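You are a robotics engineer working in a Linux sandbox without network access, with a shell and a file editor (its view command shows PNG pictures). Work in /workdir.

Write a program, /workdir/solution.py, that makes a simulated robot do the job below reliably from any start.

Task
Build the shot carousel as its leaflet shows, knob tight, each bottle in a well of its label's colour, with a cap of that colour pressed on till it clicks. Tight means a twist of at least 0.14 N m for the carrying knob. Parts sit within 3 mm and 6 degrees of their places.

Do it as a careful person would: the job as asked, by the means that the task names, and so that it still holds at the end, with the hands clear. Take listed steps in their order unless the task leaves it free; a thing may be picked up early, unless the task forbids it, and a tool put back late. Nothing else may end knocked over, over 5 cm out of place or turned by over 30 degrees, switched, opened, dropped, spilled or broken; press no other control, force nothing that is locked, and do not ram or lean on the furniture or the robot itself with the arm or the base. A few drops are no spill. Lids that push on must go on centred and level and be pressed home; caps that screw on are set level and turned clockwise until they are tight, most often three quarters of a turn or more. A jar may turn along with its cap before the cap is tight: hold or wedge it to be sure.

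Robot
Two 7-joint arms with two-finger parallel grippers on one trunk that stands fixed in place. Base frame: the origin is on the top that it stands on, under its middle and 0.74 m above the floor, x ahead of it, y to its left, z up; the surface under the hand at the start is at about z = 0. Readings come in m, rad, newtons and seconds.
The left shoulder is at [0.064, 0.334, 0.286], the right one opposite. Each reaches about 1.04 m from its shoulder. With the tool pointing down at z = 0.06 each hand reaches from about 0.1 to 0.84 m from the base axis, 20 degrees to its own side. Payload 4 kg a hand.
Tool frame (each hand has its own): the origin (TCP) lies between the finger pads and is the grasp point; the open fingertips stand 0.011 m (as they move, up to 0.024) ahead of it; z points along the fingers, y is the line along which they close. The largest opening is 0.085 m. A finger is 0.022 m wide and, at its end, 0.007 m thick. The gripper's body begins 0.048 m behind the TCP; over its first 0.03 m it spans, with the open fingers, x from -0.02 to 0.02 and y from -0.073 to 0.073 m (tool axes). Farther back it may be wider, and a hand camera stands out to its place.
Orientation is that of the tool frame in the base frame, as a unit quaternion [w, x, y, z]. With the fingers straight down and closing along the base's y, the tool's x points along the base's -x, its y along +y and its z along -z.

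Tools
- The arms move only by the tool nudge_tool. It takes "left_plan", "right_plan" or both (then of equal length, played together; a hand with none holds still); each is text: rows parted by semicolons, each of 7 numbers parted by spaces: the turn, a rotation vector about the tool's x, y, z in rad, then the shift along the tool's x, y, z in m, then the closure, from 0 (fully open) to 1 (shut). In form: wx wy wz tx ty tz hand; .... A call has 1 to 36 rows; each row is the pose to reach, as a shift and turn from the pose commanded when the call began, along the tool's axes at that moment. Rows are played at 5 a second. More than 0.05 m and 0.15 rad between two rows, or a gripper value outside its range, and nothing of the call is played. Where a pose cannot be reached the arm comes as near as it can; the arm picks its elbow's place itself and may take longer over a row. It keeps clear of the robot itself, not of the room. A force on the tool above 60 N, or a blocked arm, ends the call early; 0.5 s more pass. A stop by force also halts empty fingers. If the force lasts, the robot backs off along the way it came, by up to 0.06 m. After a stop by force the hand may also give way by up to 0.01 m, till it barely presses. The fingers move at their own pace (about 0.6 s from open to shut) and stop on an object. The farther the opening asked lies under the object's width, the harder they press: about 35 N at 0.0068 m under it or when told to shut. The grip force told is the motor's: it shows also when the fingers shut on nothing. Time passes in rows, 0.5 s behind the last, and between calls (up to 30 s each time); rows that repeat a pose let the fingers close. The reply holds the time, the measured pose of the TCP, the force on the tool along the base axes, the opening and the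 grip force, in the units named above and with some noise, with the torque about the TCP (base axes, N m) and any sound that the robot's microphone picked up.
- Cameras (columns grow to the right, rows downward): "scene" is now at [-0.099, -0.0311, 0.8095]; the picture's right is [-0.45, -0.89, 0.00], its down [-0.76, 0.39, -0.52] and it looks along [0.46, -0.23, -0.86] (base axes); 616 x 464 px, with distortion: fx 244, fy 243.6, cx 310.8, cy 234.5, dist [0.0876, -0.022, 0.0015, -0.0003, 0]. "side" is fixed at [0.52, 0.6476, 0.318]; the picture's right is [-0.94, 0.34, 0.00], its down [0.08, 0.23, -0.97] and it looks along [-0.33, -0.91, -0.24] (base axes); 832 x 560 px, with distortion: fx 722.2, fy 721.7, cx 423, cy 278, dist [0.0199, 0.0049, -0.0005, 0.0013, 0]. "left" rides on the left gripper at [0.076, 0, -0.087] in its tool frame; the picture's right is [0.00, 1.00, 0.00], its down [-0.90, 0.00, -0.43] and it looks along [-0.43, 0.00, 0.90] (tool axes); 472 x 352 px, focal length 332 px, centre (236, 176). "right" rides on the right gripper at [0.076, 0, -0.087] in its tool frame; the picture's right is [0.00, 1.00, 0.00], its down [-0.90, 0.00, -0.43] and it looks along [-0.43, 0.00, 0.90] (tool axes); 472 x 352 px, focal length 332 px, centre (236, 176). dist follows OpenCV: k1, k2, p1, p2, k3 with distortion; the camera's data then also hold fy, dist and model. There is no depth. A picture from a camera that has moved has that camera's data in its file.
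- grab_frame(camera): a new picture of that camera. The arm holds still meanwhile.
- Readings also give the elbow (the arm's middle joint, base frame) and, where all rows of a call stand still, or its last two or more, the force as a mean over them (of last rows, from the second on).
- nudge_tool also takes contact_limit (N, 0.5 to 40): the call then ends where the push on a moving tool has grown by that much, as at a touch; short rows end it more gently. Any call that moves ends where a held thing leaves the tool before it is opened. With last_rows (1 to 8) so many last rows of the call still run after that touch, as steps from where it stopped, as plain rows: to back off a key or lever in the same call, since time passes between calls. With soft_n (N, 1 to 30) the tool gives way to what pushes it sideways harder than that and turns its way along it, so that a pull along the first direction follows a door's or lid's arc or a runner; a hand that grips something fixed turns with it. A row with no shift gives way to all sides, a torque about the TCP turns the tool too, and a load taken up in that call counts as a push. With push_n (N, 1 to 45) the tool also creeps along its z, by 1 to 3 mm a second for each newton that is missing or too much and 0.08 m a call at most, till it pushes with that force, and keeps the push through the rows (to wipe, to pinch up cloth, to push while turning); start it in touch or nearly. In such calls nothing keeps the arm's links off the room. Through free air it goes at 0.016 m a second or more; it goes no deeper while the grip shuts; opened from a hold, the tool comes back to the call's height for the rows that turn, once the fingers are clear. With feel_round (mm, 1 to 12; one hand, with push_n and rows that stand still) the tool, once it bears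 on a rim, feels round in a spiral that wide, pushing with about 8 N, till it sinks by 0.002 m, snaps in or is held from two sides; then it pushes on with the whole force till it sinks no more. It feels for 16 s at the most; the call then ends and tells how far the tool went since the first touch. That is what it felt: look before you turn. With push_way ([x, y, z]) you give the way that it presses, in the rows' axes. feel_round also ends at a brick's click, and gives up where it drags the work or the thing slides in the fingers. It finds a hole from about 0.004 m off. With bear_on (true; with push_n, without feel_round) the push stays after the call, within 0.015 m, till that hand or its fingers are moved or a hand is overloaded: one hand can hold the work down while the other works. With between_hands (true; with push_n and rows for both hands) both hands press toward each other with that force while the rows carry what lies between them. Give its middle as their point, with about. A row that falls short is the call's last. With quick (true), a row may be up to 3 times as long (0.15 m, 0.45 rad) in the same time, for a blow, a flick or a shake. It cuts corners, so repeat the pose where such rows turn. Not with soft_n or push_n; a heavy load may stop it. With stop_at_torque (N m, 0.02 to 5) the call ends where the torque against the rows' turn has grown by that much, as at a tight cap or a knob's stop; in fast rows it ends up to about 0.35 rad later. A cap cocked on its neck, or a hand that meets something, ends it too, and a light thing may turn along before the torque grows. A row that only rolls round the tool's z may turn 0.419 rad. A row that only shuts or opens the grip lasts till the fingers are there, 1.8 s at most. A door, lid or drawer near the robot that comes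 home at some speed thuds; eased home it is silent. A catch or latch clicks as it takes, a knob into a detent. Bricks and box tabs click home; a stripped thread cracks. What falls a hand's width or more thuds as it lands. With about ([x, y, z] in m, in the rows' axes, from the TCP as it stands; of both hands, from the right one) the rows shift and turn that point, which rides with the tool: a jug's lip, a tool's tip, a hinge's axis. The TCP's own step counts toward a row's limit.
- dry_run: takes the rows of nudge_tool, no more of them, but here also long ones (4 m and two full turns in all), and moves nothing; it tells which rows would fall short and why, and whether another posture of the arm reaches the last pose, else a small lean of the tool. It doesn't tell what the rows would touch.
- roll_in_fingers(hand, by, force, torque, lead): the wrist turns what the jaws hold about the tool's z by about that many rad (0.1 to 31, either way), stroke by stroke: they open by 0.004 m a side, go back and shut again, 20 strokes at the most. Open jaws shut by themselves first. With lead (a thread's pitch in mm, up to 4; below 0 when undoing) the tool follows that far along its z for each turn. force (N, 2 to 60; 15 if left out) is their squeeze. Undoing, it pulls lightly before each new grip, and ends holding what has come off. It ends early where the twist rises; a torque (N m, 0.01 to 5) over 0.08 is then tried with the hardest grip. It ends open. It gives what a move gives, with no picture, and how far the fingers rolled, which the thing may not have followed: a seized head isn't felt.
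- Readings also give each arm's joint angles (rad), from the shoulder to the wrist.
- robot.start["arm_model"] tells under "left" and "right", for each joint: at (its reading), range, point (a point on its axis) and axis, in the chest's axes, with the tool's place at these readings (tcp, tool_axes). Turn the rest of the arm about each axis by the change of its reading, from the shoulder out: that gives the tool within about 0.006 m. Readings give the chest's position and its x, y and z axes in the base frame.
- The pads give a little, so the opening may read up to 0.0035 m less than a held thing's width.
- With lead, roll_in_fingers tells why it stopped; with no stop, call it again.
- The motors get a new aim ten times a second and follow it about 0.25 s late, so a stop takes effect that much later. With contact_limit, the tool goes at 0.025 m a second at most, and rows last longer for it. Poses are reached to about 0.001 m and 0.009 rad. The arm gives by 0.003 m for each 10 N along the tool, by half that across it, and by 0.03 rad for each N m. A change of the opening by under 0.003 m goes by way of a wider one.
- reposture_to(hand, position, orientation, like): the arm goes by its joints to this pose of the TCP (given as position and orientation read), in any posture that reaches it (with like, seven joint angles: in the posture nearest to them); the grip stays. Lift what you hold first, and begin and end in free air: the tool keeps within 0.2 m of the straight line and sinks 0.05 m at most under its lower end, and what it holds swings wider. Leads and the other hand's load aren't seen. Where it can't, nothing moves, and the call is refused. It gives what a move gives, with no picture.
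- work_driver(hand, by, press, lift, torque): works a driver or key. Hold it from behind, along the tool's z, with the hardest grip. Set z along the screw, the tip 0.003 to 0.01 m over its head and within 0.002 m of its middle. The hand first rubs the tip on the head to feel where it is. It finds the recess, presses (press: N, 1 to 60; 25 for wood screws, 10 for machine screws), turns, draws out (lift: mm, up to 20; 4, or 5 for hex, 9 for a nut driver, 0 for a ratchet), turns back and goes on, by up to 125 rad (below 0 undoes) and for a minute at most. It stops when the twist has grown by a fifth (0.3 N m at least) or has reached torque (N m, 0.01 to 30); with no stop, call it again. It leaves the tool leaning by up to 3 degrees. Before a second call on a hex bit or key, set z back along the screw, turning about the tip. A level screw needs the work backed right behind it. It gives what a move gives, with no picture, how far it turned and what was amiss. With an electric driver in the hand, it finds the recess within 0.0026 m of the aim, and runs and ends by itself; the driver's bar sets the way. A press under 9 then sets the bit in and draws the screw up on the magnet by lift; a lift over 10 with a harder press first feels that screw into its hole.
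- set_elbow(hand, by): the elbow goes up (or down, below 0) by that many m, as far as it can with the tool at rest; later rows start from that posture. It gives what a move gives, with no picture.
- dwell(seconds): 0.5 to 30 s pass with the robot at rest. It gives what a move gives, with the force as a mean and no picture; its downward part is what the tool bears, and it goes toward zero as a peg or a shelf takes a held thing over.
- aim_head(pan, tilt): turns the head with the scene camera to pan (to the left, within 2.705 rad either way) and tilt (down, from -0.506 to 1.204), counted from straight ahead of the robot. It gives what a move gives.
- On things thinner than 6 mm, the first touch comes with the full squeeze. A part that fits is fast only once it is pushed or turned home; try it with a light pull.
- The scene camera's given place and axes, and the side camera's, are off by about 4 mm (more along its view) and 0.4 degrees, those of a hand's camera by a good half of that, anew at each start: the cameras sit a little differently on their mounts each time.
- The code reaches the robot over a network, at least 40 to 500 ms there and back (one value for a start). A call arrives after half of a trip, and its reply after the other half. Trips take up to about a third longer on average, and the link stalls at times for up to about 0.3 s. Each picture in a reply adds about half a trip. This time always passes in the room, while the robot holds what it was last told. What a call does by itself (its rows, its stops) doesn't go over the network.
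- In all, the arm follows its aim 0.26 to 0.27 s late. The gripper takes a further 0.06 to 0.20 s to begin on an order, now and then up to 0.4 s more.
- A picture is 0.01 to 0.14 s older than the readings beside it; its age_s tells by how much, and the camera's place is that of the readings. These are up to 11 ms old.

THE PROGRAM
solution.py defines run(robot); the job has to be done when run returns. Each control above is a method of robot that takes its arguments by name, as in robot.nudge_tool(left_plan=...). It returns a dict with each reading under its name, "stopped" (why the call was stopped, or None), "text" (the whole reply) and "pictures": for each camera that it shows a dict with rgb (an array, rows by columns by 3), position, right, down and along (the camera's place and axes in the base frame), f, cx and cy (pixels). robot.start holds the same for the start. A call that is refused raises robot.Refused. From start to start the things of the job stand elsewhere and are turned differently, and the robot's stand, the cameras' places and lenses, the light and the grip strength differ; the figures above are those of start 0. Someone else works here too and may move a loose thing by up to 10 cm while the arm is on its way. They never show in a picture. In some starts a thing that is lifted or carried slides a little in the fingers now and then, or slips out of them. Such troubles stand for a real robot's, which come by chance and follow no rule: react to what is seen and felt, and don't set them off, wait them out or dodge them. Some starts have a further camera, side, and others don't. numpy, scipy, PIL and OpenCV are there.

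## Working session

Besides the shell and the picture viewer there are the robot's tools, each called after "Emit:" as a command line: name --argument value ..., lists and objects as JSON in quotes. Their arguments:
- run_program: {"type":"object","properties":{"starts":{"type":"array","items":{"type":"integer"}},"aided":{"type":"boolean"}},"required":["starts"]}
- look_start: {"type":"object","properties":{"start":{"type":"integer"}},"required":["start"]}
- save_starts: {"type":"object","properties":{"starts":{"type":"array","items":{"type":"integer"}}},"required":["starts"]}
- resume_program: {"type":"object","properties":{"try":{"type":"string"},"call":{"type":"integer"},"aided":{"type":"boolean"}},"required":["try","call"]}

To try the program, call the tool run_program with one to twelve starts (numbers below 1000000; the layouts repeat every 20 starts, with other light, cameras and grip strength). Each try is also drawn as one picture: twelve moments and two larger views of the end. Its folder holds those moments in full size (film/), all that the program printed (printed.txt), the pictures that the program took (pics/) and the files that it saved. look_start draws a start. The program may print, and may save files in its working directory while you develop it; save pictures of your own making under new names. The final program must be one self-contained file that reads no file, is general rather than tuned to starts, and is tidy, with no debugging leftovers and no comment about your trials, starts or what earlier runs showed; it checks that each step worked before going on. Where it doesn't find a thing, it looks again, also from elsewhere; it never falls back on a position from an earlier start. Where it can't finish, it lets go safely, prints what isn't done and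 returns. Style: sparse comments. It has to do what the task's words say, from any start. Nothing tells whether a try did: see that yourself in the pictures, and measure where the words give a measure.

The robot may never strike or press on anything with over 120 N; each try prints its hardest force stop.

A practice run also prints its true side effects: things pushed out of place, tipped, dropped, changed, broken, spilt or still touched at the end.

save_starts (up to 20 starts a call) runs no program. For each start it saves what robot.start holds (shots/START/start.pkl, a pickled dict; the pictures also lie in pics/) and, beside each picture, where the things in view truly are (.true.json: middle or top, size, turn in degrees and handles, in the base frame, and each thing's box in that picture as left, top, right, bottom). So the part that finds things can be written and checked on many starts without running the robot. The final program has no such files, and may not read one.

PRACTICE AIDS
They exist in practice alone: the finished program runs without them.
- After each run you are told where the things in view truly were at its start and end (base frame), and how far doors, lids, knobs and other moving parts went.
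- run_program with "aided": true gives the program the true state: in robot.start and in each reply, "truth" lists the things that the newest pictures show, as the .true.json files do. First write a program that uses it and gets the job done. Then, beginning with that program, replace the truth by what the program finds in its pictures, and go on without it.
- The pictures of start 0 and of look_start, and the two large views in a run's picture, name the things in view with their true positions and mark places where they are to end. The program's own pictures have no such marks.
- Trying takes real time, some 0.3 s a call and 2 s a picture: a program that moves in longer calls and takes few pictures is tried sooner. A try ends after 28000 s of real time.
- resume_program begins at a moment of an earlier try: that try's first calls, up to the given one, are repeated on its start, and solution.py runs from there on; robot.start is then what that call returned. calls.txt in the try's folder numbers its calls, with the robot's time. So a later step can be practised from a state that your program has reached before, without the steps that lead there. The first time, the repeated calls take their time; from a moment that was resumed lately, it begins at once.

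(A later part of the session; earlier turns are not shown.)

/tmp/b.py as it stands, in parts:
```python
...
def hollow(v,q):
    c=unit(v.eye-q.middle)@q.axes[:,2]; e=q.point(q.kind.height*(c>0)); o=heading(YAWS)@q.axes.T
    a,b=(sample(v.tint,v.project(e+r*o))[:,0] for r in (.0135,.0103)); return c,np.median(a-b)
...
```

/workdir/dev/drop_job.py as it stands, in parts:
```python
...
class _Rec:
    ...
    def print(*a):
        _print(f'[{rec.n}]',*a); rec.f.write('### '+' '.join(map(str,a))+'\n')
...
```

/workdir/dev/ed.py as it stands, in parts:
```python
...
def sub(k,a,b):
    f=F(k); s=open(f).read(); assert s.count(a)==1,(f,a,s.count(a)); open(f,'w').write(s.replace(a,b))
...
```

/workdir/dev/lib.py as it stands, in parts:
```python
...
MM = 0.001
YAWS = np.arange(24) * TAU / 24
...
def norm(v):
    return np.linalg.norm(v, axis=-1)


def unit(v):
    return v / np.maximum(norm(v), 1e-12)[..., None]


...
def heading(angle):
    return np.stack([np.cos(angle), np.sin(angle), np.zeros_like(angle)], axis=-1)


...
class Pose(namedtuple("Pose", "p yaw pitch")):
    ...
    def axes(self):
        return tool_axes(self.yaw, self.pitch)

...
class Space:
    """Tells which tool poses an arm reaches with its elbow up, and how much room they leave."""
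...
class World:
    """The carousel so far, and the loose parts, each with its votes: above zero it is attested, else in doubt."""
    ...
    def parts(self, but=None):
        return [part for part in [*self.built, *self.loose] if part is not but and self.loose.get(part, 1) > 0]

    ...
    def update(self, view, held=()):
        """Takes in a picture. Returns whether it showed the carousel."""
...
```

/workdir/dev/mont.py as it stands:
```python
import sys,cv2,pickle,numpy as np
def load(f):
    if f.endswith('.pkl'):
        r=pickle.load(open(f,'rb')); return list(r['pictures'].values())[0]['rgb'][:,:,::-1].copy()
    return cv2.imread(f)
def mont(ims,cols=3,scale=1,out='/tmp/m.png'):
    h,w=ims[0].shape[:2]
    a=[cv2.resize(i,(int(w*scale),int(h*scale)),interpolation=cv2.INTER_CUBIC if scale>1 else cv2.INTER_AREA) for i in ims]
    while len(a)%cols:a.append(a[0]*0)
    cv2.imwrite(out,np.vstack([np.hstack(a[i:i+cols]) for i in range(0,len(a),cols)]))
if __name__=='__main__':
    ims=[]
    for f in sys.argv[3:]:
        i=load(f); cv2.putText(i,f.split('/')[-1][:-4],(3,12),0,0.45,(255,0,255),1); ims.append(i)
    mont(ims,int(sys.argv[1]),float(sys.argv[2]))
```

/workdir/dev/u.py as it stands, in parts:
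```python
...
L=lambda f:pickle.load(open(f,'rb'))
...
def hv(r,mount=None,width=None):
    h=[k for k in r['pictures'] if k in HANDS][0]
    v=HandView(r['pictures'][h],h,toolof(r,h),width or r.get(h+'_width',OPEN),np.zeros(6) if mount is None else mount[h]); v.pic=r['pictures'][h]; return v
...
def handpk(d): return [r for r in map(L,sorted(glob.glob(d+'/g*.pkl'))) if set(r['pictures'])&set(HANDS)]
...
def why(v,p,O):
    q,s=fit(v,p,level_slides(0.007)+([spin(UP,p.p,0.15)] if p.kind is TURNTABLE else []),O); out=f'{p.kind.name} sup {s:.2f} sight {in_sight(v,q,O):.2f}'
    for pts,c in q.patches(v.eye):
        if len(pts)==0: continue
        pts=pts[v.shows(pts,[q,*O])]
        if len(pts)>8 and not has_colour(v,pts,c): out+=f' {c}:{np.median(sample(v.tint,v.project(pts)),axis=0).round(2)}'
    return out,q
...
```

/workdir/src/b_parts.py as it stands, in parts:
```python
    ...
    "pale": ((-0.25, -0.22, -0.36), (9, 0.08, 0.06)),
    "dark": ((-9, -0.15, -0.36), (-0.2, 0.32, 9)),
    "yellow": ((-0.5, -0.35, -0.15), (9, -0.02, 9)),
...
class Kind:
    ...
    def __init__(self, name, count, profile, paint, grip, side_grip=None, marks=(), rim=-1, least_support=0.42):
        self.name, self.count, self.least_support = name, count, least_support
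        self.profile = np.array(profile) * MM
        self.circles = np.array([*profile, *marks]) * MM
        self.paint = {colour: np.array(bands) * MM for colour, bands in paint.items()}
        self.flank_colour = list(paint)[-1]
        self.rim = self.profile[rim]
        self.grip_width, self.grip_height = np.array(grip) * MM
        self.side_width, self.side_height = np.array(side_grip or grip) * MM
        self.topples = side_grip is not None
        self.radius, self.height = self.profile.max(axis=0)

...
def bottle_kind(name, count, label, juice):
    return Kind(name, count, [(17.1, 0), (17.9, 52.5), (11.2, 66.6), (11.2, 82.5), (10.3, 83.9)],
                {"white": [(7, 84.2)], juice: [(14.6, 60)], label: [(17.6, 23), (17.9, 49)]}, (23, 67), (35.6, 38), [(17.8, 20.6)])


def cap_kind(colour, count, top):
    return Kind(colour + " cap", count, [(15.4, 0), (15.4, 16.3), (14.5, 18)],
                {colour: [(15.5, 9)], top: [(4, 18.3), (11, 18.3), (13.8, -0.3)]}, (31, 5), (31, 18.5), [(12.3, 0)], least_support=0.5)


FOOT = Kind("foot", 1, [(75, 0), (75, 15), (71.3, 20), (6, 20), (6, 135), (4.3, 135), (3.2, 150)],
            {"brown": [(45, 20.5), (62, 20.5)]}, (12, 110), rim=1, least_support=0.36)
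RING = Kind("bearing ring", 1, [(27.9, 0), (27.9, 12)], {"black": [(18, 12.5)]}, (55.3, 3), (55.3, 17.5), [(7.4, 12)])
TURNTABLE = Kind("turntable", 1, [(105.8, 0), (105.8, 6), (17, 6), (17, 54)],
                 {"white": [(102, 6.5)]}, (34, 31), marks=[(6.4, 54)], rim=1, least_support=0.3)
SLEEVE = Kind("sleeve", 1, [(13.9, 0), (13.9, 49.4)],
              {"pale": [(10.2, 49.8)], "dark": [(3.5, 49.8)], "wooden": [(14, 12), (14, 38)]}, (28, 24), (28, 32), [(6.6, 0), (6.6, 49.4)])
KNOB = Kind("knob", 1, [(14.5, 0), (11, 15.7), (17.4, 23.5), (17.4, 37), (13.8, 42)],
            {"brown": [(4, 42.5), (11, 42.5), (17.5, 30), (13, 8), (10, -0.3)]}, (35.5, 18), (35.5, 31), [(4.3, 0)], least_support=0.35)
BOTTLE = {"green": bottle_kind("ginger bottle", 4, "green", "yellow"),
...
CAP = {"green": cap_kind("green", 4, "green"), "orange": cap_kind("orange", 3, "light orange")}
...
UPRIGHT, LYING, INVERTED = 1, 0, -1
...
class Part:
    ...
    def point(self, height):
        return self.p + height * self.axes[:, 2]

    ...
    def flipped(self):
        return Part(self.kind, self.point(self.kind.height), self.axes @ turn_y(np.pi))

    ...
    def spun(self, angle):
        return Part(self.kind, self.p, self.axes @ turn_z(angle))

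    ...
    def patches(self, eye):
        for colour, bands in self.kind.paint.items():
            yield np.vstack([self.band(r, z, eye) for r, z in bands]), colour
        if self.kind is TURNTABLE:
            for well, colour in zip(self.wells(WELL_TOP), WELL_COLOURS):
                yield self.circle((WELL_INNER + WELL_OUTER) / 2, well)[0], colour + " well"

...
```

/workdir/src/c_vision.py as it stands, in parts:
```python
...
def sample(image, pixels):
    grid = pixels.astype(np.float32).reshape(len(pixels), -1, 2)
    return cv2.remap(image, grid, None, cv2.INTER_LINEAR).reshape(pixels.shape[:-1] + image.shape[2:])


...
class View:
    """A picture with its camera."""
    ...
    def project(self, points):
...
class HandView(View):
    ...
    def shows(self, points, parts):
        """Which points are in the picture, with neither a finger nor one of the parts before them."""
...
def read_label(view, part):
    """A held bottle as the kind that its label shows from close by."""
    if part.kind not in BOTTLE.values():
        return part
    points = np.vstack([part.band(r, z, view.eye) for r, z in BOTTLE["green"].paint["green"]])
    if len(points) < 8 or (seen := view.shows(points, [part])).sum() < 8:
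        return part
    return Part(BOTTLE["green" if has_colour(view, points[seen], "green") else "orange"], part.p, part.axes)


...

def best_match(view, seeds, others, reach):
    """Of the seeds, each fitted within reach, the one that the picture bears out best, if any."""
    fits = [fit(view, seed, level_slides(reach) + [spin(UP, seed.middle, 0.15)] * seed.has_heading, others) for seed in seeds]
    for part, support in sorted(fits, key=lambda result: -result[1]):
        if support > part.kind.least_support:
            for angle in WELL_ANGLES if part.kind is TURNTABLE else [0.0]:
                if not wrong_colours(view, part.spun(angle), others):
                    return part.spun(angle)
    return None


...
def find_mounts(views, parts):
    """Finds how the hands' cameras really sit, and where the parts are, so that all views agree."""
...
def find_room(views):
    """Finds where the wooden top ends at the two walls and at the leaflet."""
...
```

```bash
cd /workdir && cat src/j_job.py; cat dev/u.py dev/rec_job.py dev/build.sh dev/py dev/lg; cat /tmp/b.py
```

```text
# ---------------------------------------------------------------- handling

class Handler(Planner):
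    """Picks parts up and sets them down. Held is the part in the tool's frame, origin the same where it was taken."""

    def __init__(self, robot):
        super().__init__(robot)
        self.held = self.origin = None

    def held_part(self):
        return self.held.moved(*self.arms.frame(self.hand))

    def hold(self, part):
        self.held = in_tool_frame(part, *self.arms.frame(self.hand))
        self.held.p[1] = 0

    def check_hold(self):
        if self.arms.width(self.hand) < self.origin.grip_width - SQUEEZE + 1.5 * MM:
            fallen, self.held = self.held_part(), None
            self.world.loose[fallen.put_on(at_height(fallen.p, 0.0))] = self.world.loose[self.origin] = 0
            raise Trouble(f"the {fallen.kind.name} has slipped out of the fingers")

    def look_at_held(self):
        """Takes a picture and follows any slide of the part. Returns the picture and whether the hold is still good."""
        view = self.picture()
        self.check_hold()
        before = self.held_part()
        part, support = find_slide(view, before)
        seen = support > 0.85 * part.kind.least_support
        if seen:
            self.hold(read_label(view, part))
        return view, seen and norm(part.axes[:, 2] - before.axes[:, 2]) < 0.12 and norm(part.middle - before.middle) < 0.4 * part.kind.height

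    def carry(self, spot, yaw):
        floor = 0.11 + self.arms.frame(self.hand)[0][2] - self.held_part().spot[2]
        return self.travel(self.hand, rest_pose(self.held, spot, yaw), self.world.cylinders(), self.held.spheres(), floor)

    def approach(self, grip):
        """Brings the open hand before the part and takes a picture."""
        self.change_to(grip.hand)
        self.arms.set_opening(grip.hand, grip.part.grip_width + PICK_SLACK)
        if not self.travel(grip.hand, backed_off(grip.pose), self.world.cylinders()):
            raise Trouble(f"there is no way to the {grip.part.kind.name}")
        return self.picture()

    def reach_round(self, part, pose):
        if self.arms.move(self.hand, pose, step=0.005, contact_limit=5):
            raise Trouble(f"the fingers met something at the {part.kind.name}")

    def close_on(self, part, pose):
        hand, arms = self.hand, self.arms
        arms.settle(hand, pose, within=MM)
        arms.grip(hand, part.grip_width - SQUEEZE)
        if abs(arms.width(hand) - part.grip_width) > 3.5 * MM:
            arms.grip(hand, part.grip_width + PICK_SLACK)
            raise Trouble(f"the fingers did not close on the {part.kind.name}")

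    def pick(self, grip):
        _, hand, part, pose, lift = grip
        world, arms = self.world, self.arms
        self.failed.append(pose)
        votes, stance = world.loose[part], part.axes[:, 2]
        world.update(self.approach(grip))
        seen = world.loose.get(part, 0) > votes
        if seen and part.axes[:, 2] @ stance < 0.9:
            raise Trouble(f"the {part.kind.name} is turned another way than it seemed")
        world.loose[part] = 0
        if not seen:
            raise Trouble(f"the {part.kind.name} is not where it was")
        pose = grip_pose(part, pose.yaw, pose.pitch)
        gaps = self.space.clearance(hand, [backed_off(pose, by) for by in (0, 0.02, 0.05)], hand_spheres(arms.width(hand)),
                                    world.cylinders(but=part), self.other_arm(hand))
        if gaps.min() < -1.5 * MM:
            raise Trouble(f"something stands too near the {part.kind.name}")
        self.reach_round(part, pose)
        self.close_on(part, pose)
        self.failed.pop()
        del world.loose[part]
        self.hold(part)
        self.origin = part
        arms.move(hand, pose.shifted(lift), step=0.025)
        self.check_hold()

    def lower(self, pose, force):
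        self.arms.move(self.hand, pose, step=0.004, contact_limit=force)
        self.check_hold()
        return self.held_part().spot[2]

    def raise_held(self, height):
        if (rise := height - self.held_part().spot[2]) > 0.002:
            self.arms.move(self.hand, self.arms.pose(self.hand).shifted(rise * UP), step=0.02)
        self.check_hold()

    def let_go(self):
        self.arms.grip(self.hand, self.origin.grip_width + RELEASE_SLACK)
        self.held = None
        self.withdraw()

    def withdraw(self):
        self.arms.move(self.hand, backed_off(self.arms.pose(self.hand)), step=0.025)

    def try_spot(self, spot, yaw):
        """Sets the held part down there, if the spot looks and feels free."""
        if not self.carry(spot + 0.11 * UP, yaw):
            return False
        self.world.update(self.look_at_held()[0], [self.held_part()])
        pose = rest_pose(self.held, spot, yaw)
        landed = carried(self.held, pose)
        if not (self.world.has_room(landed) and self.roomy(self.hand, landed, [pose], self.origin.grip_width + RELEASE_SLACK)):
            return False
        if not any(self.lower(pose.shifted(-0.002 * UP), force) < gap for force, gap in ((3, 0.004), (6, 0.004), (9, 0.014))):
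            self.raise_held(0.11)
            return False
        self.world.loose[landed] = 1
        self.let_go()
        self.world.update(self.picture())
        return True

    def set_down(self):
        spots = self.free_spots(self.origin)
        choices = chain(self.releases(self.hand, self.held, self.origin, spots, choosy=True),
                        self.releases(self.hand, self.held, self.origin, [*spots, self.origin.spot], choosy=False))
        if not any(self.try_spot(*choice) for choice in islice(choices, 3)):
            raise Trouble(f"there is no room to set the {self.held.kind.name} down")

    def move_aside(self, parts):
        """Puts one of the parts in a handier place or, if they are hemmed in, a neighbour."""
        near = [other for part in parts for other in self.world.neighbours(part, 0.12)[:3]]
        grip = next(filter(None, map(self.plan_aside, [parts, *([other] for other in near)])), None)
        if not grip:
            raise Trouble(f"no hand can get at the {parts[0].kind.name}")
        self.pick(grip)
        self.set_down()

    def get_clear(self):
        """Leaves the work and frees the hand."""
        hand = self.hand
        if self.held:
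            self.check_hold()
            over_carousel = norm((self.held_part().p - self.world.built[0].p)[:2]) < TURNTABLE.radius + self.held.kind.radius
            self.raise_held(0.185 if over_carousel else 0.11)
            self.set_down()
        elif self.arms.pose(hand).p[2] < 0.11 or cylinder_distance(self.arms.pose(hand).p, self.world.cylinders()) < 0.04:
            self.withdraw()


# ---------------------------------------------------------------- the job

class Builder(Handler):
    def __init__(self, robot):
        super().__init__(robot)
        self.regrips = 0
        self.knob_turned, self.knob_tight = 0.0, False

    def hover(self):
        """Brings the held part over a free place and looks at both. Returns the place and the tool's yaw."""
        kind, world = self.held.kind, self.world
        for _ in range(3):
            grips = self.grips(self.hand, world.places(kind), rest_pose(self.held, UP).pitch, RELEASE_SLACK)
            grip = next((g for g in grips[:12:4] if self.carry(at_height(g.part.p, hover_height(g.part)), g.pose.yaw)), None)
            if not grip:
                raise Trouble(f"the {kind.name} cannot reach its place as it is held")
            view, well_held = self.look_at_held()
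            if self.held.kind is not kind:
                raise Trouble(f"what is held is no {kind.name}")
            if not well_held and self.regrips < 3:
                self.regrips += 1
                raise Trouble(f"the {kind.name} has slid too far in the fingers")
            if kind is not TURNTABLE and not world.update(view, [self.held_part()]):
                raise Trouble("the carousel is not where it was")
            if kind in CAP.values():
                bottle = min(world.built, key=lambda part: norm(part.point(CAP_SEAT) - grip.part.p))
                bottle.p = (recognise(view, bottle, [*world.parts(but=bottle), self.held_part()], 0.003) or bottle).p
            place = min(world.places(kind), key=lambda place: norm(place.p - grip.part.p))
            if norm(place.p - grip.part.p) < 0.008:
                return place, grip.pose.yaw
        raise Trouble("the carousel does not stand still")

    def clicked(self):
        return any(sound in self.arms.heard for sound in ("snap", "click"))

    def insert(self, place, yaw):
        """Lowers the held part to its place, feeling for the opening where it catches. Returns whether it went in."""
        kind, hand, arms = place.kind, self.hand, self.arms
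        mouth = FOOT.height if kind in STACK else place.p[2] + WELL_TOP - WELL_FLOOR
        inside = max((mouth + place.p[2]) / 2, mouth - 0.028)
        high, above, seated = (rest_pose(self.held, at_height(place.p, z), yaw) for z in (hover_height(place) - 0.008, mouth + 0.005, place.p[2]))
        arms.follow(hand, [[arms.pose(hand), high, above]], step=0.02)
        arms.settle(hand, above)
        self.check_hold()
        arms.heard = ""
        for may_feel in (kind is not TURNTABLE and kind not in CAP.values(), False):
            here = arms.pose(hand)
            depth = here.p[2] - max(seated.p[2], OVER_SPINDLE) + 1.5 * MM
            if self.lower(here.shifted(-depth * UP), 4) < inside or (kind in CAP.values() and self.clicked()):
                return True
            if may_feel:
                arms.press(hand, 8, feel_round=4)
        self.raise_held(hover_height(place))
        return False

    def press_cap(self):
        for force in (15, 30):
            self.arms.press(self.hand, force)
            if self.clicked():
                return
        raise Trouble("the cap did not click")

    def free_turn(self, way):
        """How far the hand can turn on the spot, anticlockwise (1) or clockwise (-1)."""
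        hand, pose = self.hand, self.arms.pose(self.hand)
        angles = np.arange(0, max(1.9 - way * self.space.roll(hand, pose), 0.25), 0.1)
        poses = [pose._replace(yaw=pose.yaw + way * angle) for angle in angles]
        gaps = self.space.clearance(hand, poses, hand_spheres(0.05), [], self.other_arm(hand), self.arms.joints(hand))
        return angles[np.minimum.accumulate(gaps) > min(gaps[0], 0.005) - 0.002][-1]

    def start_thread(self):
        spot, yaw = self.held_part().spot, self.arms.pose(self.hand).yaw
        self.knob_turned = self.free_turn(-1)
        poses = [rest_pose(self.held, spot, yaw - angle) for angle in np.linspace(0, self.knob_turned, 12)]
        self.arms.follow(self.hand, [poses], push_n=5)

    def tighten_knob(self):
        """Runs the knob down in strokes till it is snug, then tightens it while bearing on the foot."""
        arms, (knob,) = self.arms, self.world.mounted(KNOB)
        grip = next((grip for hand in self.hands() for grip in self.grips(hand, [knob], 0.0)), None)
        if not grip or not self.world.update(self.approach(grip)):
            raise Trouble("the knob cannot be reached")
        hand, snug = self.hand, False
        self.reach_round(knob, grip_pose(knob, grip.pose.yaw, 0.0))
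        for _ in range(30):
            knob.p[2] = STACK[KNOB] - KNOB_LEAD * min(self.knob_turned, KNOB_TURN) / TAU
            arms.twist(hand, -self.free_turn(1), 0.4)
            self.close_on(knob, grip_pose(knob, arms.pose(hand).yaw, 0.0))
            stroke, roll = self.free_turn(-1), self.space.roll(hand, arms.pose(hand))
            if snug:
                arms.press(hand, 12)
                snug = self.knob_tight = arms.twist(hand, min(stroke, 0.5), 0.015, push_n=12, stop_at_torque=KNOB_TORQUE)
            else:
                rate = 0.4 if self.knob_turned + stroke < 0.8 * KNOB_TURN else 0.12
                snug = arms.twist(hand, stroke, rate, push_n=5, stop_at_torque=0.1)
            self.knob_turned += roll - self.space.roll(hand, arms.pose(hand))
            arms.grip(hand, KNOB.grip_width + PICK_SLACK)
            if self.knob_tight:
                break
        self.withdraw()
        if not self.knob_tight or self.knob_turned < 0.6 * KNOB_TURN:
            self.knob_tight = False
            raise Impasse("the knob does not run down its thread")
        self.world.update(self.picture())

    def confirm(self, place):
        """Looks whether the part sits in its place, from other sides if need be."""
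        world, view = self.world, self.picture()
        for turned in (2.0, -2.0, None):
            if view and world.check_place(view, place):
                world.update(view)
                return
            view = turned and self.view_of(place.middle, 0.3, facing=self.arms.pose(self.hand).yaw + turned)
        if place.kind not in CAP.values():
            raise Trouble(f"the {place.kind.name} is not seen in its place")
        world.mount(place)

    def add(self, grip):
        kind = grip.part.kind
        self.pick(grip)
        for _ in range(2):
            place, yaw = self.hover()
            if self.insert(place, yaw):
                break
        else:
            raise Trouble(f"the {kind.name} does not go down to its place")
        if kind in CAP.values():
            self.press_cap()
        if kind is KNOB:
            self.start_thread()
        self.let_go()
        self.confirm(place)

    def step(self):
        """Does the next thing that brings the job on."""
        world = self.world
        if not world.built:
            return self.take_stock()
        self.clear_doubts()
        if world.mounted(KNOB) and not self.knob_tight:
            return self.tighten_knob()
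        kind = next(kind for kind in LEAFLET_ORDER if world.unmounted(kind))
        if not world.found(kind):
            return self.search(kind)
        if kind is TURNTABLE:
            in_the_way = [part for part in world.neighbours(world.built[0], kind.radius + 0.008) if part.kind is not kind]
            if in_the_way:
                return self.move_aside(in_the_way[:1])
        if grip := self.plan_direct(world.found(kind)):
            return self.add(grip)
        return self.move_aside(world.found(kind))

    def not_done(self):
        left = [f"{self.world.unmounted(kind)} x {kind.name} not in place" for kind in LEAFLET_ORDER if self.world.unmounted(kind)]
        return left + ["knob not tight"] * (not self.knob_tight)

    def advance(self):
        """Works until one more item of the job is done."""
        left, upset = self.not_done(), False
        self.regrips = 0
        for _ in range(MOST_STEPS):
            try:
                if upset:
                    self.get_clear()
                    self.find_carousel()
                upset = False
                self.step()
            except Trouble as trouble:
                print(f"Trying again: {trouble}.")
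                upset = True
            if not upset and self.not_done() != left:
                return
        raise Impasse("the same step keeps failing")

    def finish(self):
        for step in (self.get_clear, self.get_clear, lambda: self.park(self.hand, self.world.cylinders())):
            try:
                step()
            except (Trouble, self.robot.Refused) as trouble:
                print(f"While getting clear: {trouble}.")


def run(robot):
    builder = Builder(robot)
    try:
        builder.measure_room()
        while builder.not_done():
            builder.advance()
    except (Trouble, Impasse, robot.Refused) as trouble:
        print(f"Stopping: {trouble}.")
    if builder.space.room:
        builder.finish()
    left = builder.not_done()
    print(f"Not done: {'; '.join(left)}." if left else "The carousel is built.")
import sys,pickle,glob,json,time
sys.path.insert(0,'/workdir/dev')
from lib import *
from mont import mont
np.set_printoptions(suppress=True,precision=4,linewidth=170)
L=lambda f:pickle.load(open(f,'rb'))
def toolof(r,h):
    if h+'_orientation' not in r:
        p=r['pictures'][h]; A=np.array([p['right'],p['down'],p['along']]); R=A.T@CAMERA_AXES
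        R=Rotation.from_matrix(R).as_matrix()
        return p['position']-R@[0.0757,0,-0.0855],R
    w,x,y,z=r[h+'_orientation']; return np.array(r[h+'_position']),Rotation.from_quat([x,y,z,w]).as_matrix()
def draw(pic,pix,scale=2,col=(255,0,255),im=None):
    if im is None: im=cv2.resize(pic['rgb'][:,:,::-1].copy(),None,fx=scale,fy=scale,interpolation=cv2.INTER_CUBIC)
    for u in pix:
        cv2.circle(im,tuple((((u+0.5)*scale-0.5)*16).round().astype(int).tolist()),12,col,-1,cv2.LINE_AA,4)
    return im
NAMES={'carousel foot':FOOT,'bearing ring':RING,'day turntable':TURNTABLE,'ginger shot bottle':BOTTLE['green'],'turmeric shot bottle':BOTTLE['orange'],'column sleeve':SLEEVE,'green shot cap':CAP['green'],'orange shot cap':CAP['orange'],'carrying knob':KNOB}
def truth_parts(truth):
    return [Part(NAMES[t['name']],at_height(t['centre'],t['foot_top_z'][0]),turn_z(np.radians(t['yaw']+(-90 if t['name']=='day turntable' else 0)))) for t in truth if t['name'] in NAMES]
def hv(r,mount=None,width=None):
    h=[k for k in r['pictures'] if k in HANDS][0]
    v=HandView(r['pictures'][h],h,toolof(r,h),width or r.get(h+'_width',OPEN),np.zeros(6) if mount is None else mount[h]); v.pic=r['pictures'][h]; return v
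CAMERA_AXES = np.array([[0, 1, 0], [-0.90259, 0, -0.4305], [-0.4305, 0, 0.90259]])
def handpk(d): return [r for r in map(L,sorted(glob.glob(d+'/g*.pkl'))) if set(r['pictures'])&set(HANDS)]
def overlay(v,parts,scale=2,others=()):
    im=draw(v.pic,[],scale)
    for p in parts:
        c=Contour(v,p.outline(v.eye),[*parts,*others],level_slides(1)); im=draw(v.pic,c.pixels,scale,im=im)
    return im
def why(v,p,O):
    q,s=fit(v,p,level_slides(0.007)+([spin(UP,p.p,0.15)] if p.kind is TURNTABLE else []),O); out=f'{p.kind.name} sup {s:.2f} sight {in_sight(v,q,O):.2f}'
    for pts,c in q.patches(v.eye):
        if len(pts)==0: continue
        pts=pts[v.shows(pts,[q,*O])]
        if len(pts)>8 and not has_colour(v,pts,c): out+=f' {c}:{np.median(sample(v.tint,v.project(pts)),axis=0).round(2)}'
    return out,q
def crop(v,q,size=230,ov=True,text=''):
    u=v.project(q.middle); h=int(max(q.kind.radius,q.kind.height/2)*1.3/norm(v.eye-q.middle)*332)+12
    im=np.pad(overlay(v,[q] if ov else [],3),((3*h,3*h),(3*h,3*h),(0,0))); x,y=np.clip(u.astype(int),0,[471,351])*3
    im=cv2.resize(im[y:y+6*h,x:x+6*h],(size,size),interpolation=cv2.INTER_AREA); cv2.putText(im,text,(2,12),0,0.45,(255,0,0),1); return im
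KN={k.name:k for k in KINDS}
def state(f):
    r=L(f); s=r['state']; P=lambda t:Part(KN[t[0]],t[1],t[2])
    v=hv(r,s['mounts']); loose={P(t):n for t,n in s['loose']}; built=[P(t) for t in s['built']]
    held=[P(s['held']).moved(*v.tool)] if s['held'] else []
    return r,v,loose,built,held
class _R:
    def dry_run(s,**k): return {'text':''}
def builder(f):
    r=L(f); s=r['state']; n=int(f.split('_start')[1].split('/')[0]); R=_R()
    R.start=r.get('start') or L(f'/workdir/shots/{n%20}/start.pkl'); b=Builder(R); b.arms.reading=r
    P=lambda t:Part(KN[t[0]],t[1],t[2])
    for h in HANDS: b.arms.aim[h]=b.arms.frame(h)
    b.space.room=s['room'] and Room(**s['room']); w=b.world; w.mounts=s['mounts']; w.loose={P(t):n for t,n in s['loose']}; w.built=[P(t) for t in s['built']]
    b.held=s['held'] and P(s['held']); h=[k for k in r['pictures'] if k in HANDS]
    if h: b.hand=h[0]; b.view=hv(r,s['mounts'])
    return b


import pickle as _pk,time as _tm,sys as _sys
class _Rec:
    def __init__(s,robot):
        s._r=robot; s.start=robot.start; s.Refused=robot.Refused; s.last=robot.start; s.n=0; s.f=open('log.txt','w')
    def __getattr__(s,name):
        f=getattr(s._r,name)
        def g(**k):
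            fr=_sys._getframe(1); st=[]; b=None
            while fr:
                n=fr.f_code.co_name
                if isinstance(fr.f_locals.get('self'),Builder): b=fr.f_locals['self']
                if n=='build': break
                if n not in ('call','play','follow','add'): st.append(n)
                fr=fr.f_back
            s.n+=1
            try: r=f(**k)
            except Exception as e:
                s.f.write(f'{s.n} {name} REFUSED {e} {k}\n'); s.f.flush(); raise
            h=k.get('hand') or ('left' if 'left_plan' in k else 'right' if 'right_plan' in k else b.hand)
            o=f"{s.n} {'/'.join(st[::-1][-4:])}"
            if 'left_position' in r:
                s.last=r
                if name!='dwell': s.f.write(f"{o} t{r['t']:.0f} {h[0]} {(np.array(r[h+'_position'])*1000).round(1).tolist()} F{r[h+'_force']} Tz{r[h+'_wrist_torque'][2]} w{r[h+'_width']*1000:.1f} {r.get('heard') or ''} {(r['stopped'] or '').split('; the commanded')[0]}\n")
            if name=='dry_run' and 'short' in r['text']: s.f.write(f"{o} {r['text']}\n")
            if name=='grab_frame':
                T=lambda p:(p.kind.name,p.p,p.axes)
                _pk.dump({**s.last,**r,'state':dict(loose=[(T(p),n) for p,n in b.world.loose.items()],built=[T(p) for p in b.world.built],held=b.held and T(b.held),mounts=b.world.mounts,room=b.space.room and vars(b.space.room),where=o)},open(f'g{s.n:04d}.pkl','wb'))
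                s.f.write(f"{o} PIC held={b.held and (b.held.kind.name,(b.held.p*1000).round(1).tolist(),round(float(b.held.axes[0,2]),3))}\n")
            s.f.flush()
            return r
        return g
_run=run
_print=print
def run(robot):
    global print
    t0=_tm.time(); rec=_Rec(robot)
    def print(*a):
        _print(f'[{rec.n}]',*a); rec.f.write('### '+' '.join(map(str,a))+'\n')
    _run(rec); _print('real',round(_tm.time()-t0),'cpu',round(_tm.process_time()))
#!/bin/bash
cd /workdir; cat src/[a-y]_*.py > dev/lib.py; cat dev/lib.py $1 > solution.py
#!/bin/bash
cd /workdir; export OMP_NUM_THREADS=1 OPENBLAS_NUM_THREADS=1; cat src/[a-y]_*.py > dev/lib.py; PYTHONPATH=$PYTHONPATH:/workdir/dev python3 "$@"
#!/bin/bash
awk -v a=$2 -v b=$3 '{if($1!="###")n=$1} n>=a && n<=b' /workdir/runs/$1/log.txt | sed 's/fetch\///; s/stopped in row \([0-9]*\) ([a-z]* hand)/STOP\1/; s/the force on the tool changed by as much as was asked/touch/' | cut -c1-${4:-200}
from u import *
from multiprocessing import Pool
# refine ground truth of toppled parts, then list supports/colours/hollow test
FIX={(935,.1):(.11,-.742),(927,.18):(.162,-.253)}
def hollow(v,q):
    c=unit(v.eye-q.middle)@q.axes[:,2]; e=q.point(q.kind.height*(c>0)); o=heading(YAWS)@q.axes.T
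    a,b=(sample(v.tint,v.project(e+r*o))[:,0] for r in (.0135,.0103)); return c,np.median(a-b)
def one(d):
    n=int(d[-3:]); n0=int(open(d+'/printed.txt').read().split('] toppled')[0].split('[')[-1])
    fs=[f for f in sorted(glob.glob(d+'/g*.pkl')) if int(f[-8:-4])>n0]; b=builder(fs[0]); w=b.world; V=[builder(f).view for f in fs]; out=''
    for f in sorted(glob.glob(d+'/g*.pkl'))[18:]:
        p=w.built[0].p
        if w.follow_carousel(builder(f).view):
            if norm(p-w.built[0].p)>.01: out+=f'foot moved between {seen} and {f}\n'
            seen=f
    P=[p for p in w.loose if p.stance!=UPRIGHT]
    for q in P:
        O=[p for p in w.parts(q)]
        if 'cap' in q.kind.name and q.stance==LYING:
            C=[s for v in V[:9] if in_sight(v,q,O)>.9 for s in list(find_fallen(v,q.kind))[:10] if norm(s.p-q.p)<.045 and s.axes[:,2]@q.axes[:,2]>.8]
            if C: c=max(C,key=lambda s:sum(fit(v,s,level_slides(.003),O)[1] for v in V if in_sight(v,s,O)>.9)); q.p,q.axes=c.p,c.axes
        R=[(v,*fit(v,q,level_slides(.009)+[spin(UP,q.middle,.15)],O)) for v in V if in_sight(v,q,O)>.9]
        c=max(R,key=lambda r:r[2])[1]; q.p,q.axes=c.p,c.axes
        out+=f'{n} {q.kind.name} {q.stance} sup {np.percentile([r[2] for r in R],[0,20,50,100]).round(2)} n{len(R)} '+''.join(why(v,c,O)[0].split('sight')[1][5:] for v,c,s in R)[:200]
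        if 'cap' in q.kind.name: out+=' '+' '.join('%.2f:%.2f'%x for x in sorted(hollow(v,c) for v,c,s in R) if abs(x[0])>.25)
        out+='\n'
    pickle.dump([(p.kind.name,p.p,p.axes) for p in [*w.built,*w.loose]],open(d+'/truth.pk','wb'))
    return out
print(*Pool(2).map(one,sorted(glob.glob('runs/017_*'))))
```

```bash
cd /workdir && cat dev/ed.py dev/t_survey.py && PYTHONPATH=dev python3 - <<'E'
from ed import *
sub('b','''    "dark": (''','''    "wooden": ((-0.9, -0.22, -0.36), (9, 0.12, 0.15)),
    "dark": (''')
sub('b','''        self.paint = {colour: np.array(bands) * MM for colour, bands in paint.items()}
        self.flank_colour = list(paint)[-1]
''','''        self.paint = [(colour, np.array(bands) * MM) for colour, *bands in paint]
        self.flank_colour, self.flank_bands = self.paint[-1]
''')
sub('b','''{"white": [(7, 84.2)], juice: [(14.6, 60)], label: [(17.6, 23), (17.9, 49)]}''','''[("white", (7, 84.2)), (juice, (14.6, 60)), (label, (17.6, 23), (17.9, 49))]''')
sub('b','''{colour: [(15.5, 9)], top: [(4, 18.3), (11, 18.3), (13.8, -0.3)]}''','''[(top, (4, 18.3), (11, 18.3), (13.8, -0.3)), (colour, (15.5, 9))]''')
sub('b','''{"brown": [(45, 20.5), (62, 20.5)]}''','''[("brown", (45, 20.5), (62, 20.5))]''')
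sub('b','''{"black": [(18, 12.5)]}''','''[("black", (18, 12.5))]''')
sub('b','''{"white": [(102, 6.5)]}''','''[("white", (102, 6.5))]''')
sub('b','''{"pale": [(10.2, 49.8)], "dark": [(3.5, 49.8)], "wooden": [(14, 12), (14, 38)]}''','''[("pale", (10.2, 49.8)), ("dark", (3.5, 49.8)), ("wooden", (14, 12), (14, 38))]''')
sub('b','''{"brown": [(4, 42.5), (11, 42.5), (17.5, 30), (13, 8), (10, -0.3)]}''','''[("brown", (4, 42.5), (11, 42.5), (17.5, 30), (13, 8), (10, -0.3))]''')
sub('b','for colour, bands in self.kind.paint.items():','for colour, bands in self.kind.paint:')
sub('c','BOTTLE["green"].paint["green"]','part.kind.flank_bands')
E
sed -i "s/; out=''$/; out=''; seen=None/" /tmp/b.py; time dev/py /tmp/b.py
```

```text
import glob
def F(k): return glob.glob(f'/workdir/src/{k}_*.py')[0]
def sub(k,a,b):
    f=F(k); s=open(f).read(); assert s.count(a)==1,(f,a,s.count(a)); open(f,'w').write(s.replace(a,b))
def between(k,a,z,b):
    f=F(k); s=open(f).read(); assert s.count(a)==1,(f,a,s.count(a)); i=s.index(a); j=s.index(z,i+1) if z else len(s); open(f,'w').write(s[:i]+b+s[j:])
from u import *
from multiprocessing import Pool
FULL=L('/workdir/dev/rec.pkl')[1]
def one(d):
    cv2.setNumThreads(1); t=time.time()
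    sc=[View(r['pictures']['scene']) for r in map(L,sorted(glob.glob(d+'/g00[12].pkl')))]
    w=World(find_room(sc)); vs=[hv(r) for r in handpk(d)]; out=''
    for i,v in enumerate(vs):
        w.update(v)
        for p,n in w.loose.items():
            true=any(k==p.kind.name and norm(q-p.p)<0.008 for k,q in FULL[d])
            if true and n<=0 or not true and n>0 and not hasattr(p,'told'): out+=f'\n   view {i} {"missed" if true else "false"} {p.kind.name} {p.p[:2].round(3)} {n}'; p.told=1
        if i==8: out+='\n   after survey missing '+str([(k,q[:2].round(3)) for k,q in FULL[d] if not any(k==p.kind.name and norm(q-p.p)<0.008 for p in w.loose)])
    t1=time.time(); m,sh=find_mounts(vs,list(w.loose))
    return f"{d[-11:]} {(t1-t)/len(vs):.2f}s/view, ba {time.time()-t1:.1f}s {(m['right']*1000).round(1)}"+out
if __name__=='__main__':
    for o in Pool(2).imap(one,sorted(FULL)): print(o)
920 green cap -1 sup [0.73 0.81 0.83 0.85] n8  -1.00:0.78 -0.95:0.91 -0.94:0.94 -0.90:0.66 -0.90:0.67 -0.81:0.85 -0.79:0.76 -0.74:0.74
920 orange cap 0 sup [0.47 0.6  0.62 0.68] n6  0.29:0.02 0.50:0.08 0.55:0.02
920 green cap 0 sup [0.48 0.53 0.58 0.64] n6  -0.33:0.37 -0.29:0.43
920 sleeve 0 sup [0.47 0.53 0.58 0.65] n10 
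920 knob 0 sup [0.29 0.33 0.35 0.46] n8 
920 ginger bottle 0 sup [0.51 0.56 0.58 0.62] n5 
920 turmeric bottle 0 sup [0.52 0.53 0.54 0.59] n5 
 foot moved between None and runs/017_start927/g0246.pkl
927 green cap -1 sup [0.79 0.79 0.83 0.84] n5  -0.99:0.78 -0.98:0.88 -0.93:0.78 -0.90:0.67 -0.87:0.66
927 orange cap -1 sup [0.56 0.56 0.62 0.78] n6  -0.99:0.68 -0.96:0.88 -0.90:1.22 -0.90:0.76 -0.88:0.78 -0.74:1.08
927 green cap 0 sup [0.56 0.62 0.64 0.68] n13  -0.77:0.40 -0.61:0.47 -0.56:0.37 -0.55:0.26 -0.54:0.48 -0.42:0.41 -0.37:0.49 -0.34:0.54 0.32:0.05 0.47:0.01
927 orange cap 0 sup [0.49 0.52 0.56 0.6 ] n10  orange:[-0.07  0.04  0.21] orange:[0.   0.03 0.04] orange:[0.02 0.08 0.02] orange:[ 0.04 -0.02  0.11] 0.29:0.06 0.47:0.03 0.49:0.11 0.53:0.07 0.55:0.05 0.61:0.10
927 sleeve 0 sup [0.47 0.49 0.51 0.69] n13 
927 knob 0 sup [0.3  0.31 0.35 0.41] n6 
927 ginger bottle 0 sup [0.05 0.06 0.08 0.13] n8  yellow:[-0.01  0.03  0.02] green:[0.   0.02 0.02] yellow:[-0.09  0.03  0.01] green:[-0.05  0.01 -0.  ] yellow:[-0.04 -0.01 -0.02] green:[-0.03 -0.02 -0.01] yellow:[-0.03  0.02  0.03] green:[-0.01  0.
927 turmeric bottle 0 sup [0.51 0.54 0.55 0.61] n7  light orange:[-0.01 -0.08  0.36]
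 935 green cap 0 sup [0.52 0.55 0.61 0.68] n11  -0.39:0.38 0.37:0.03 0.44:0.05 0.63:0.02
935 orange cap 0 sup [0.16 0.18 0.2  0.2 ] n6  orange:[ 0.12 -0.03 -0.06] orange:[ 0.03 -0.01 -0.02] orange:[-0.01  0.   -0.01] orange:[ 0.1  -0.02 -0.05] orange:[ 0.04 -0.01 -0.  ] orange:[ 0.05 -0.02 -0.01] -0.71:0.01 -0.65:-0.01 -0.45:-0.02 -0.41:-0.02 0.32:-0.01
935 green cap 0 sup [0.54 0.59 0.62 0.67] n9  -0.67:0.41 -0.61:0.25 -0.42:0.48 -0.40:0.36 -0.28:0.56 0.51:0.02
935 orange cap 0 sup [0.55 0.56 0.6  0.63] n6  0.39:0.01 0.50:0.06
935 sleeve 0 sup [0.48 0.49 0.59 0.64] n11 
935 knob 0 sup [0.35 0.38 0.42 0.5 ] n6 
935 ginger bottle 0 sup [0.57 0.59 0.6  0.63] n8 
935 turmeric bottle 0 sup [0.55 0.56 0.57 0.64] n7 
 foot moved between None and runs/017_start938/g0193.pkl
938 green cap 0 sup [0.6  0.62 0.64 0.67] n5  -0.42:0.29 -0.31:0.18 0.36:0.05 0.44:0.01
938 orange cap 0 sup [0.48 0.56 0.62 0.7 ] n9  -0.29:0.66 0.53:0.07 0.56:0.06
938 green cap 0 sup [0.49 0.56 0.59 0.68] n11  -0.48:0.26 -0.26:0.57 0.25:0.03 0.39:0.03 0.40:0.06 0.40:0.00 0.73:-0.00
938 orange cap 0 sup [0.49 0.53 0.56 0.65] n10  -0.31:0.37 0.29:0.03 0.30:0.04 0.45:0.03 0.62:0.03
938 sleeve 0 sup [0.47 0.51 0.55 0.66] n9 
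938 knob 0 sup [0.38 0.39 0.4  0.48] n4 
938 ginger bottle 0 sup [0.57 0.59 0.6  0.62] n7 
938 turmeric bottle 0 sup [0.53 0.54 0.57 0.63] n12 

real	0m26.297s
user	0m41.528s
sys	0m3.753s
```

```bash
cd /workdir && PYTHONPATH=dev python3 - <<'E'
from ed import *
sub('c','''def best_match(''','''def right_way_round(view, part, others):
    """A cap turned so that its open end is where the picture shows a hollow."""
    facing = unit(view.eye - part.middle) @ part.axes[:, 2]
    if part.kind not in CAP.values() or abs(facing) < 0.3:
        return part
    edge, inside = (part.point(part.kind.height * (facing > 0)) + r * heading(YAWS) @ part.axes.T for r in (13.5 * MM, 10.3 * MM))
    seen = view.shows(edge, others) & view.shows(inside, others)
    darkening = (sample(view.tint, view.project(edge)) - sample(view.tint, view.project(inside)))[seen, 0]
    return part.flipped() if seen.mean() > 0.7 and (np.median(darkening) > 0.16) == (facing > 0) else part


def best_match(''')
sub('c','''                    return part.spun(angle)
''','''                    return right_way_round(view, part.spun(angle), others)
''')
E
cat > dev/t_survey.py <<'E'
from u import *
from multiprocessing import Pool
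FULL=L('/workdir/dev/rec.pkl')[1]
def one(d):
    cv2.setNumThreads(1); t=time.time()
    sc=[View(r['pictures']['scene']) for r in map(L,sorted(glob.glob(d+'/g00[12].pkl')))]
    sp=Space(L(f"/workdir/shots/{int(d.split('start')[1])}/start.pkl")); sp.room=find_room(sc)
    w=World(sp); vs=[hv(r) for r in handpk(d)]; out=''
    for i,v in enumerate(vs):
        w.update(v)
        for p,n in w.loose.items():
            true=p.stance==UPRIGHT and any(k==p.kind.name and norm(q-p.p)<0.008 for k,q in FULL[d])
            if true and n<=0 or not true and n>0 and not hasattr(p,'told'): out+=f'\n   view {i} {"missed" if true else "false"} {p.kind.name} {p.stance} {p.p[:2].round(3)} {n} '+(why(v,p,w.parts(p))[0] if true else ''); p.told=1
        if i==8: out+='\n   after survey missing '+str([(k,q[:2].round(3)) for k,q in FULL[d] if not any(k==p.kind.name and norm(q-p.p)<0.008 for p in w.loose)])
    t1=time.time(); m,sh=find_mounts(vs,list(w.loose))
    return f"{d[-11:]} {(t1-t)/len(vs):.2f}s/view, ba {time.time()-t1:.1f}s {(m['right']*1000).round(1)}"+out
if __name__=='__main__':
    for o in Pool(2).imap(one,sorted(FULL)): print(o)
E
time dev/py dev/t_survey.py
```

```text
/012_start0 0.79s/view, ba 0.9s [-0.5  1.4  2.3 -0.1  1.2  0.6]
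   view 4 missed sleeve 1 [ 0.346 -0.117] 0 sleeve sup 0.53 sight 1.00 wooden:[-0.43  0.17  0.12]
   view 4 false orange cap 1 [ 0.35  -0.104] 1 
   after survey missing []
/012_start1 0.83s/view, ba 0.9s [-0.3 -1.1 -2.9 -1.3  0.2 -3.9]
   view 3 false knob 1 [0.172 0.011] 1 
   view 6 missed orange cap 1 [ 0.359 -0.102] 0 orange cap sup 0.55 sight 1.00 light orange:[ 0.17 -0.08 -0.16]
   view 8 missed orange cap 1 [0.168 0.013] 0 orange cap sup 0.53 sight 1.00 light orange:[ 0.17 -0.08 -0.14]
   after survey missing []
012_start15 0.76s/view, ba 1.0s [-1.   1.7  2.   0.1 -0.9  0.1]
   after survey missing []
013_start12 1.01s/view, ba 1.9s [ 0.4 -0.1 -0.1  5.  -0.  -0.3]
   after survey missing []
013_start14 1.02s/view, ba 2.0s [-1.   0.5  1.6  0.1  3.4  0.3]
   view 0 false knob 1 [0.301 0.349] 1 
   view 1 false ginger bottle 1 [0.285 0.287] 1 
   view 1 false knob 1 [0.19  0.299] 1 
   view 1 false orange cap 1 [0.214 0.396] 1 
   view 2 false knob 1 [0.286 0.33 ] 1 
   after survey missing [('turntable', array([0.235, 0.339]))]
013_start16 0.98s/view, ba 1.9s [ 1.9 -0.2 -0.6 -0.6  0.5  2.3]
   after survey missing []
013_start18 0.93s/view, ba 1.8s [-1.7 -1.4 -2.4 -0.2  0.3 -1.6]
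   view 4 false ginger bottle 1 [ 0.391 -0.293] 1 
   after survey missing []
/013_start3 0.97s/view, ba 2.0s [-0.4  1.6  2.3  4.2 -2.5  2.1]
   view 3 false orange cap 1 [ 0.299 -0.33 ] 1 
   after survey missing []
   view 11 missed sleeve 1 [ 0.357 -0.06 ] 0 sleeve sup 0.67 sight 1.00 wooden:[-0.29  0.12  0.04]
   view 12 missed sleeve 1 [ 0.357 -0.06 ] 0 sleeve sup 0.00 sight 0.00
/013_start5 0.97s/view, ba 1.9s [-1.1  1.  -2.8  0.6  0.3 -0.4]
   after survey missing []
/013_start8 0.94s/view, ba 1.9s [-1.4  0.7  3.9  2.3  1.  -0.5]
   after survey missing []
real	1m29.718s
user	2m42.653s
sys	0m2.888s
```

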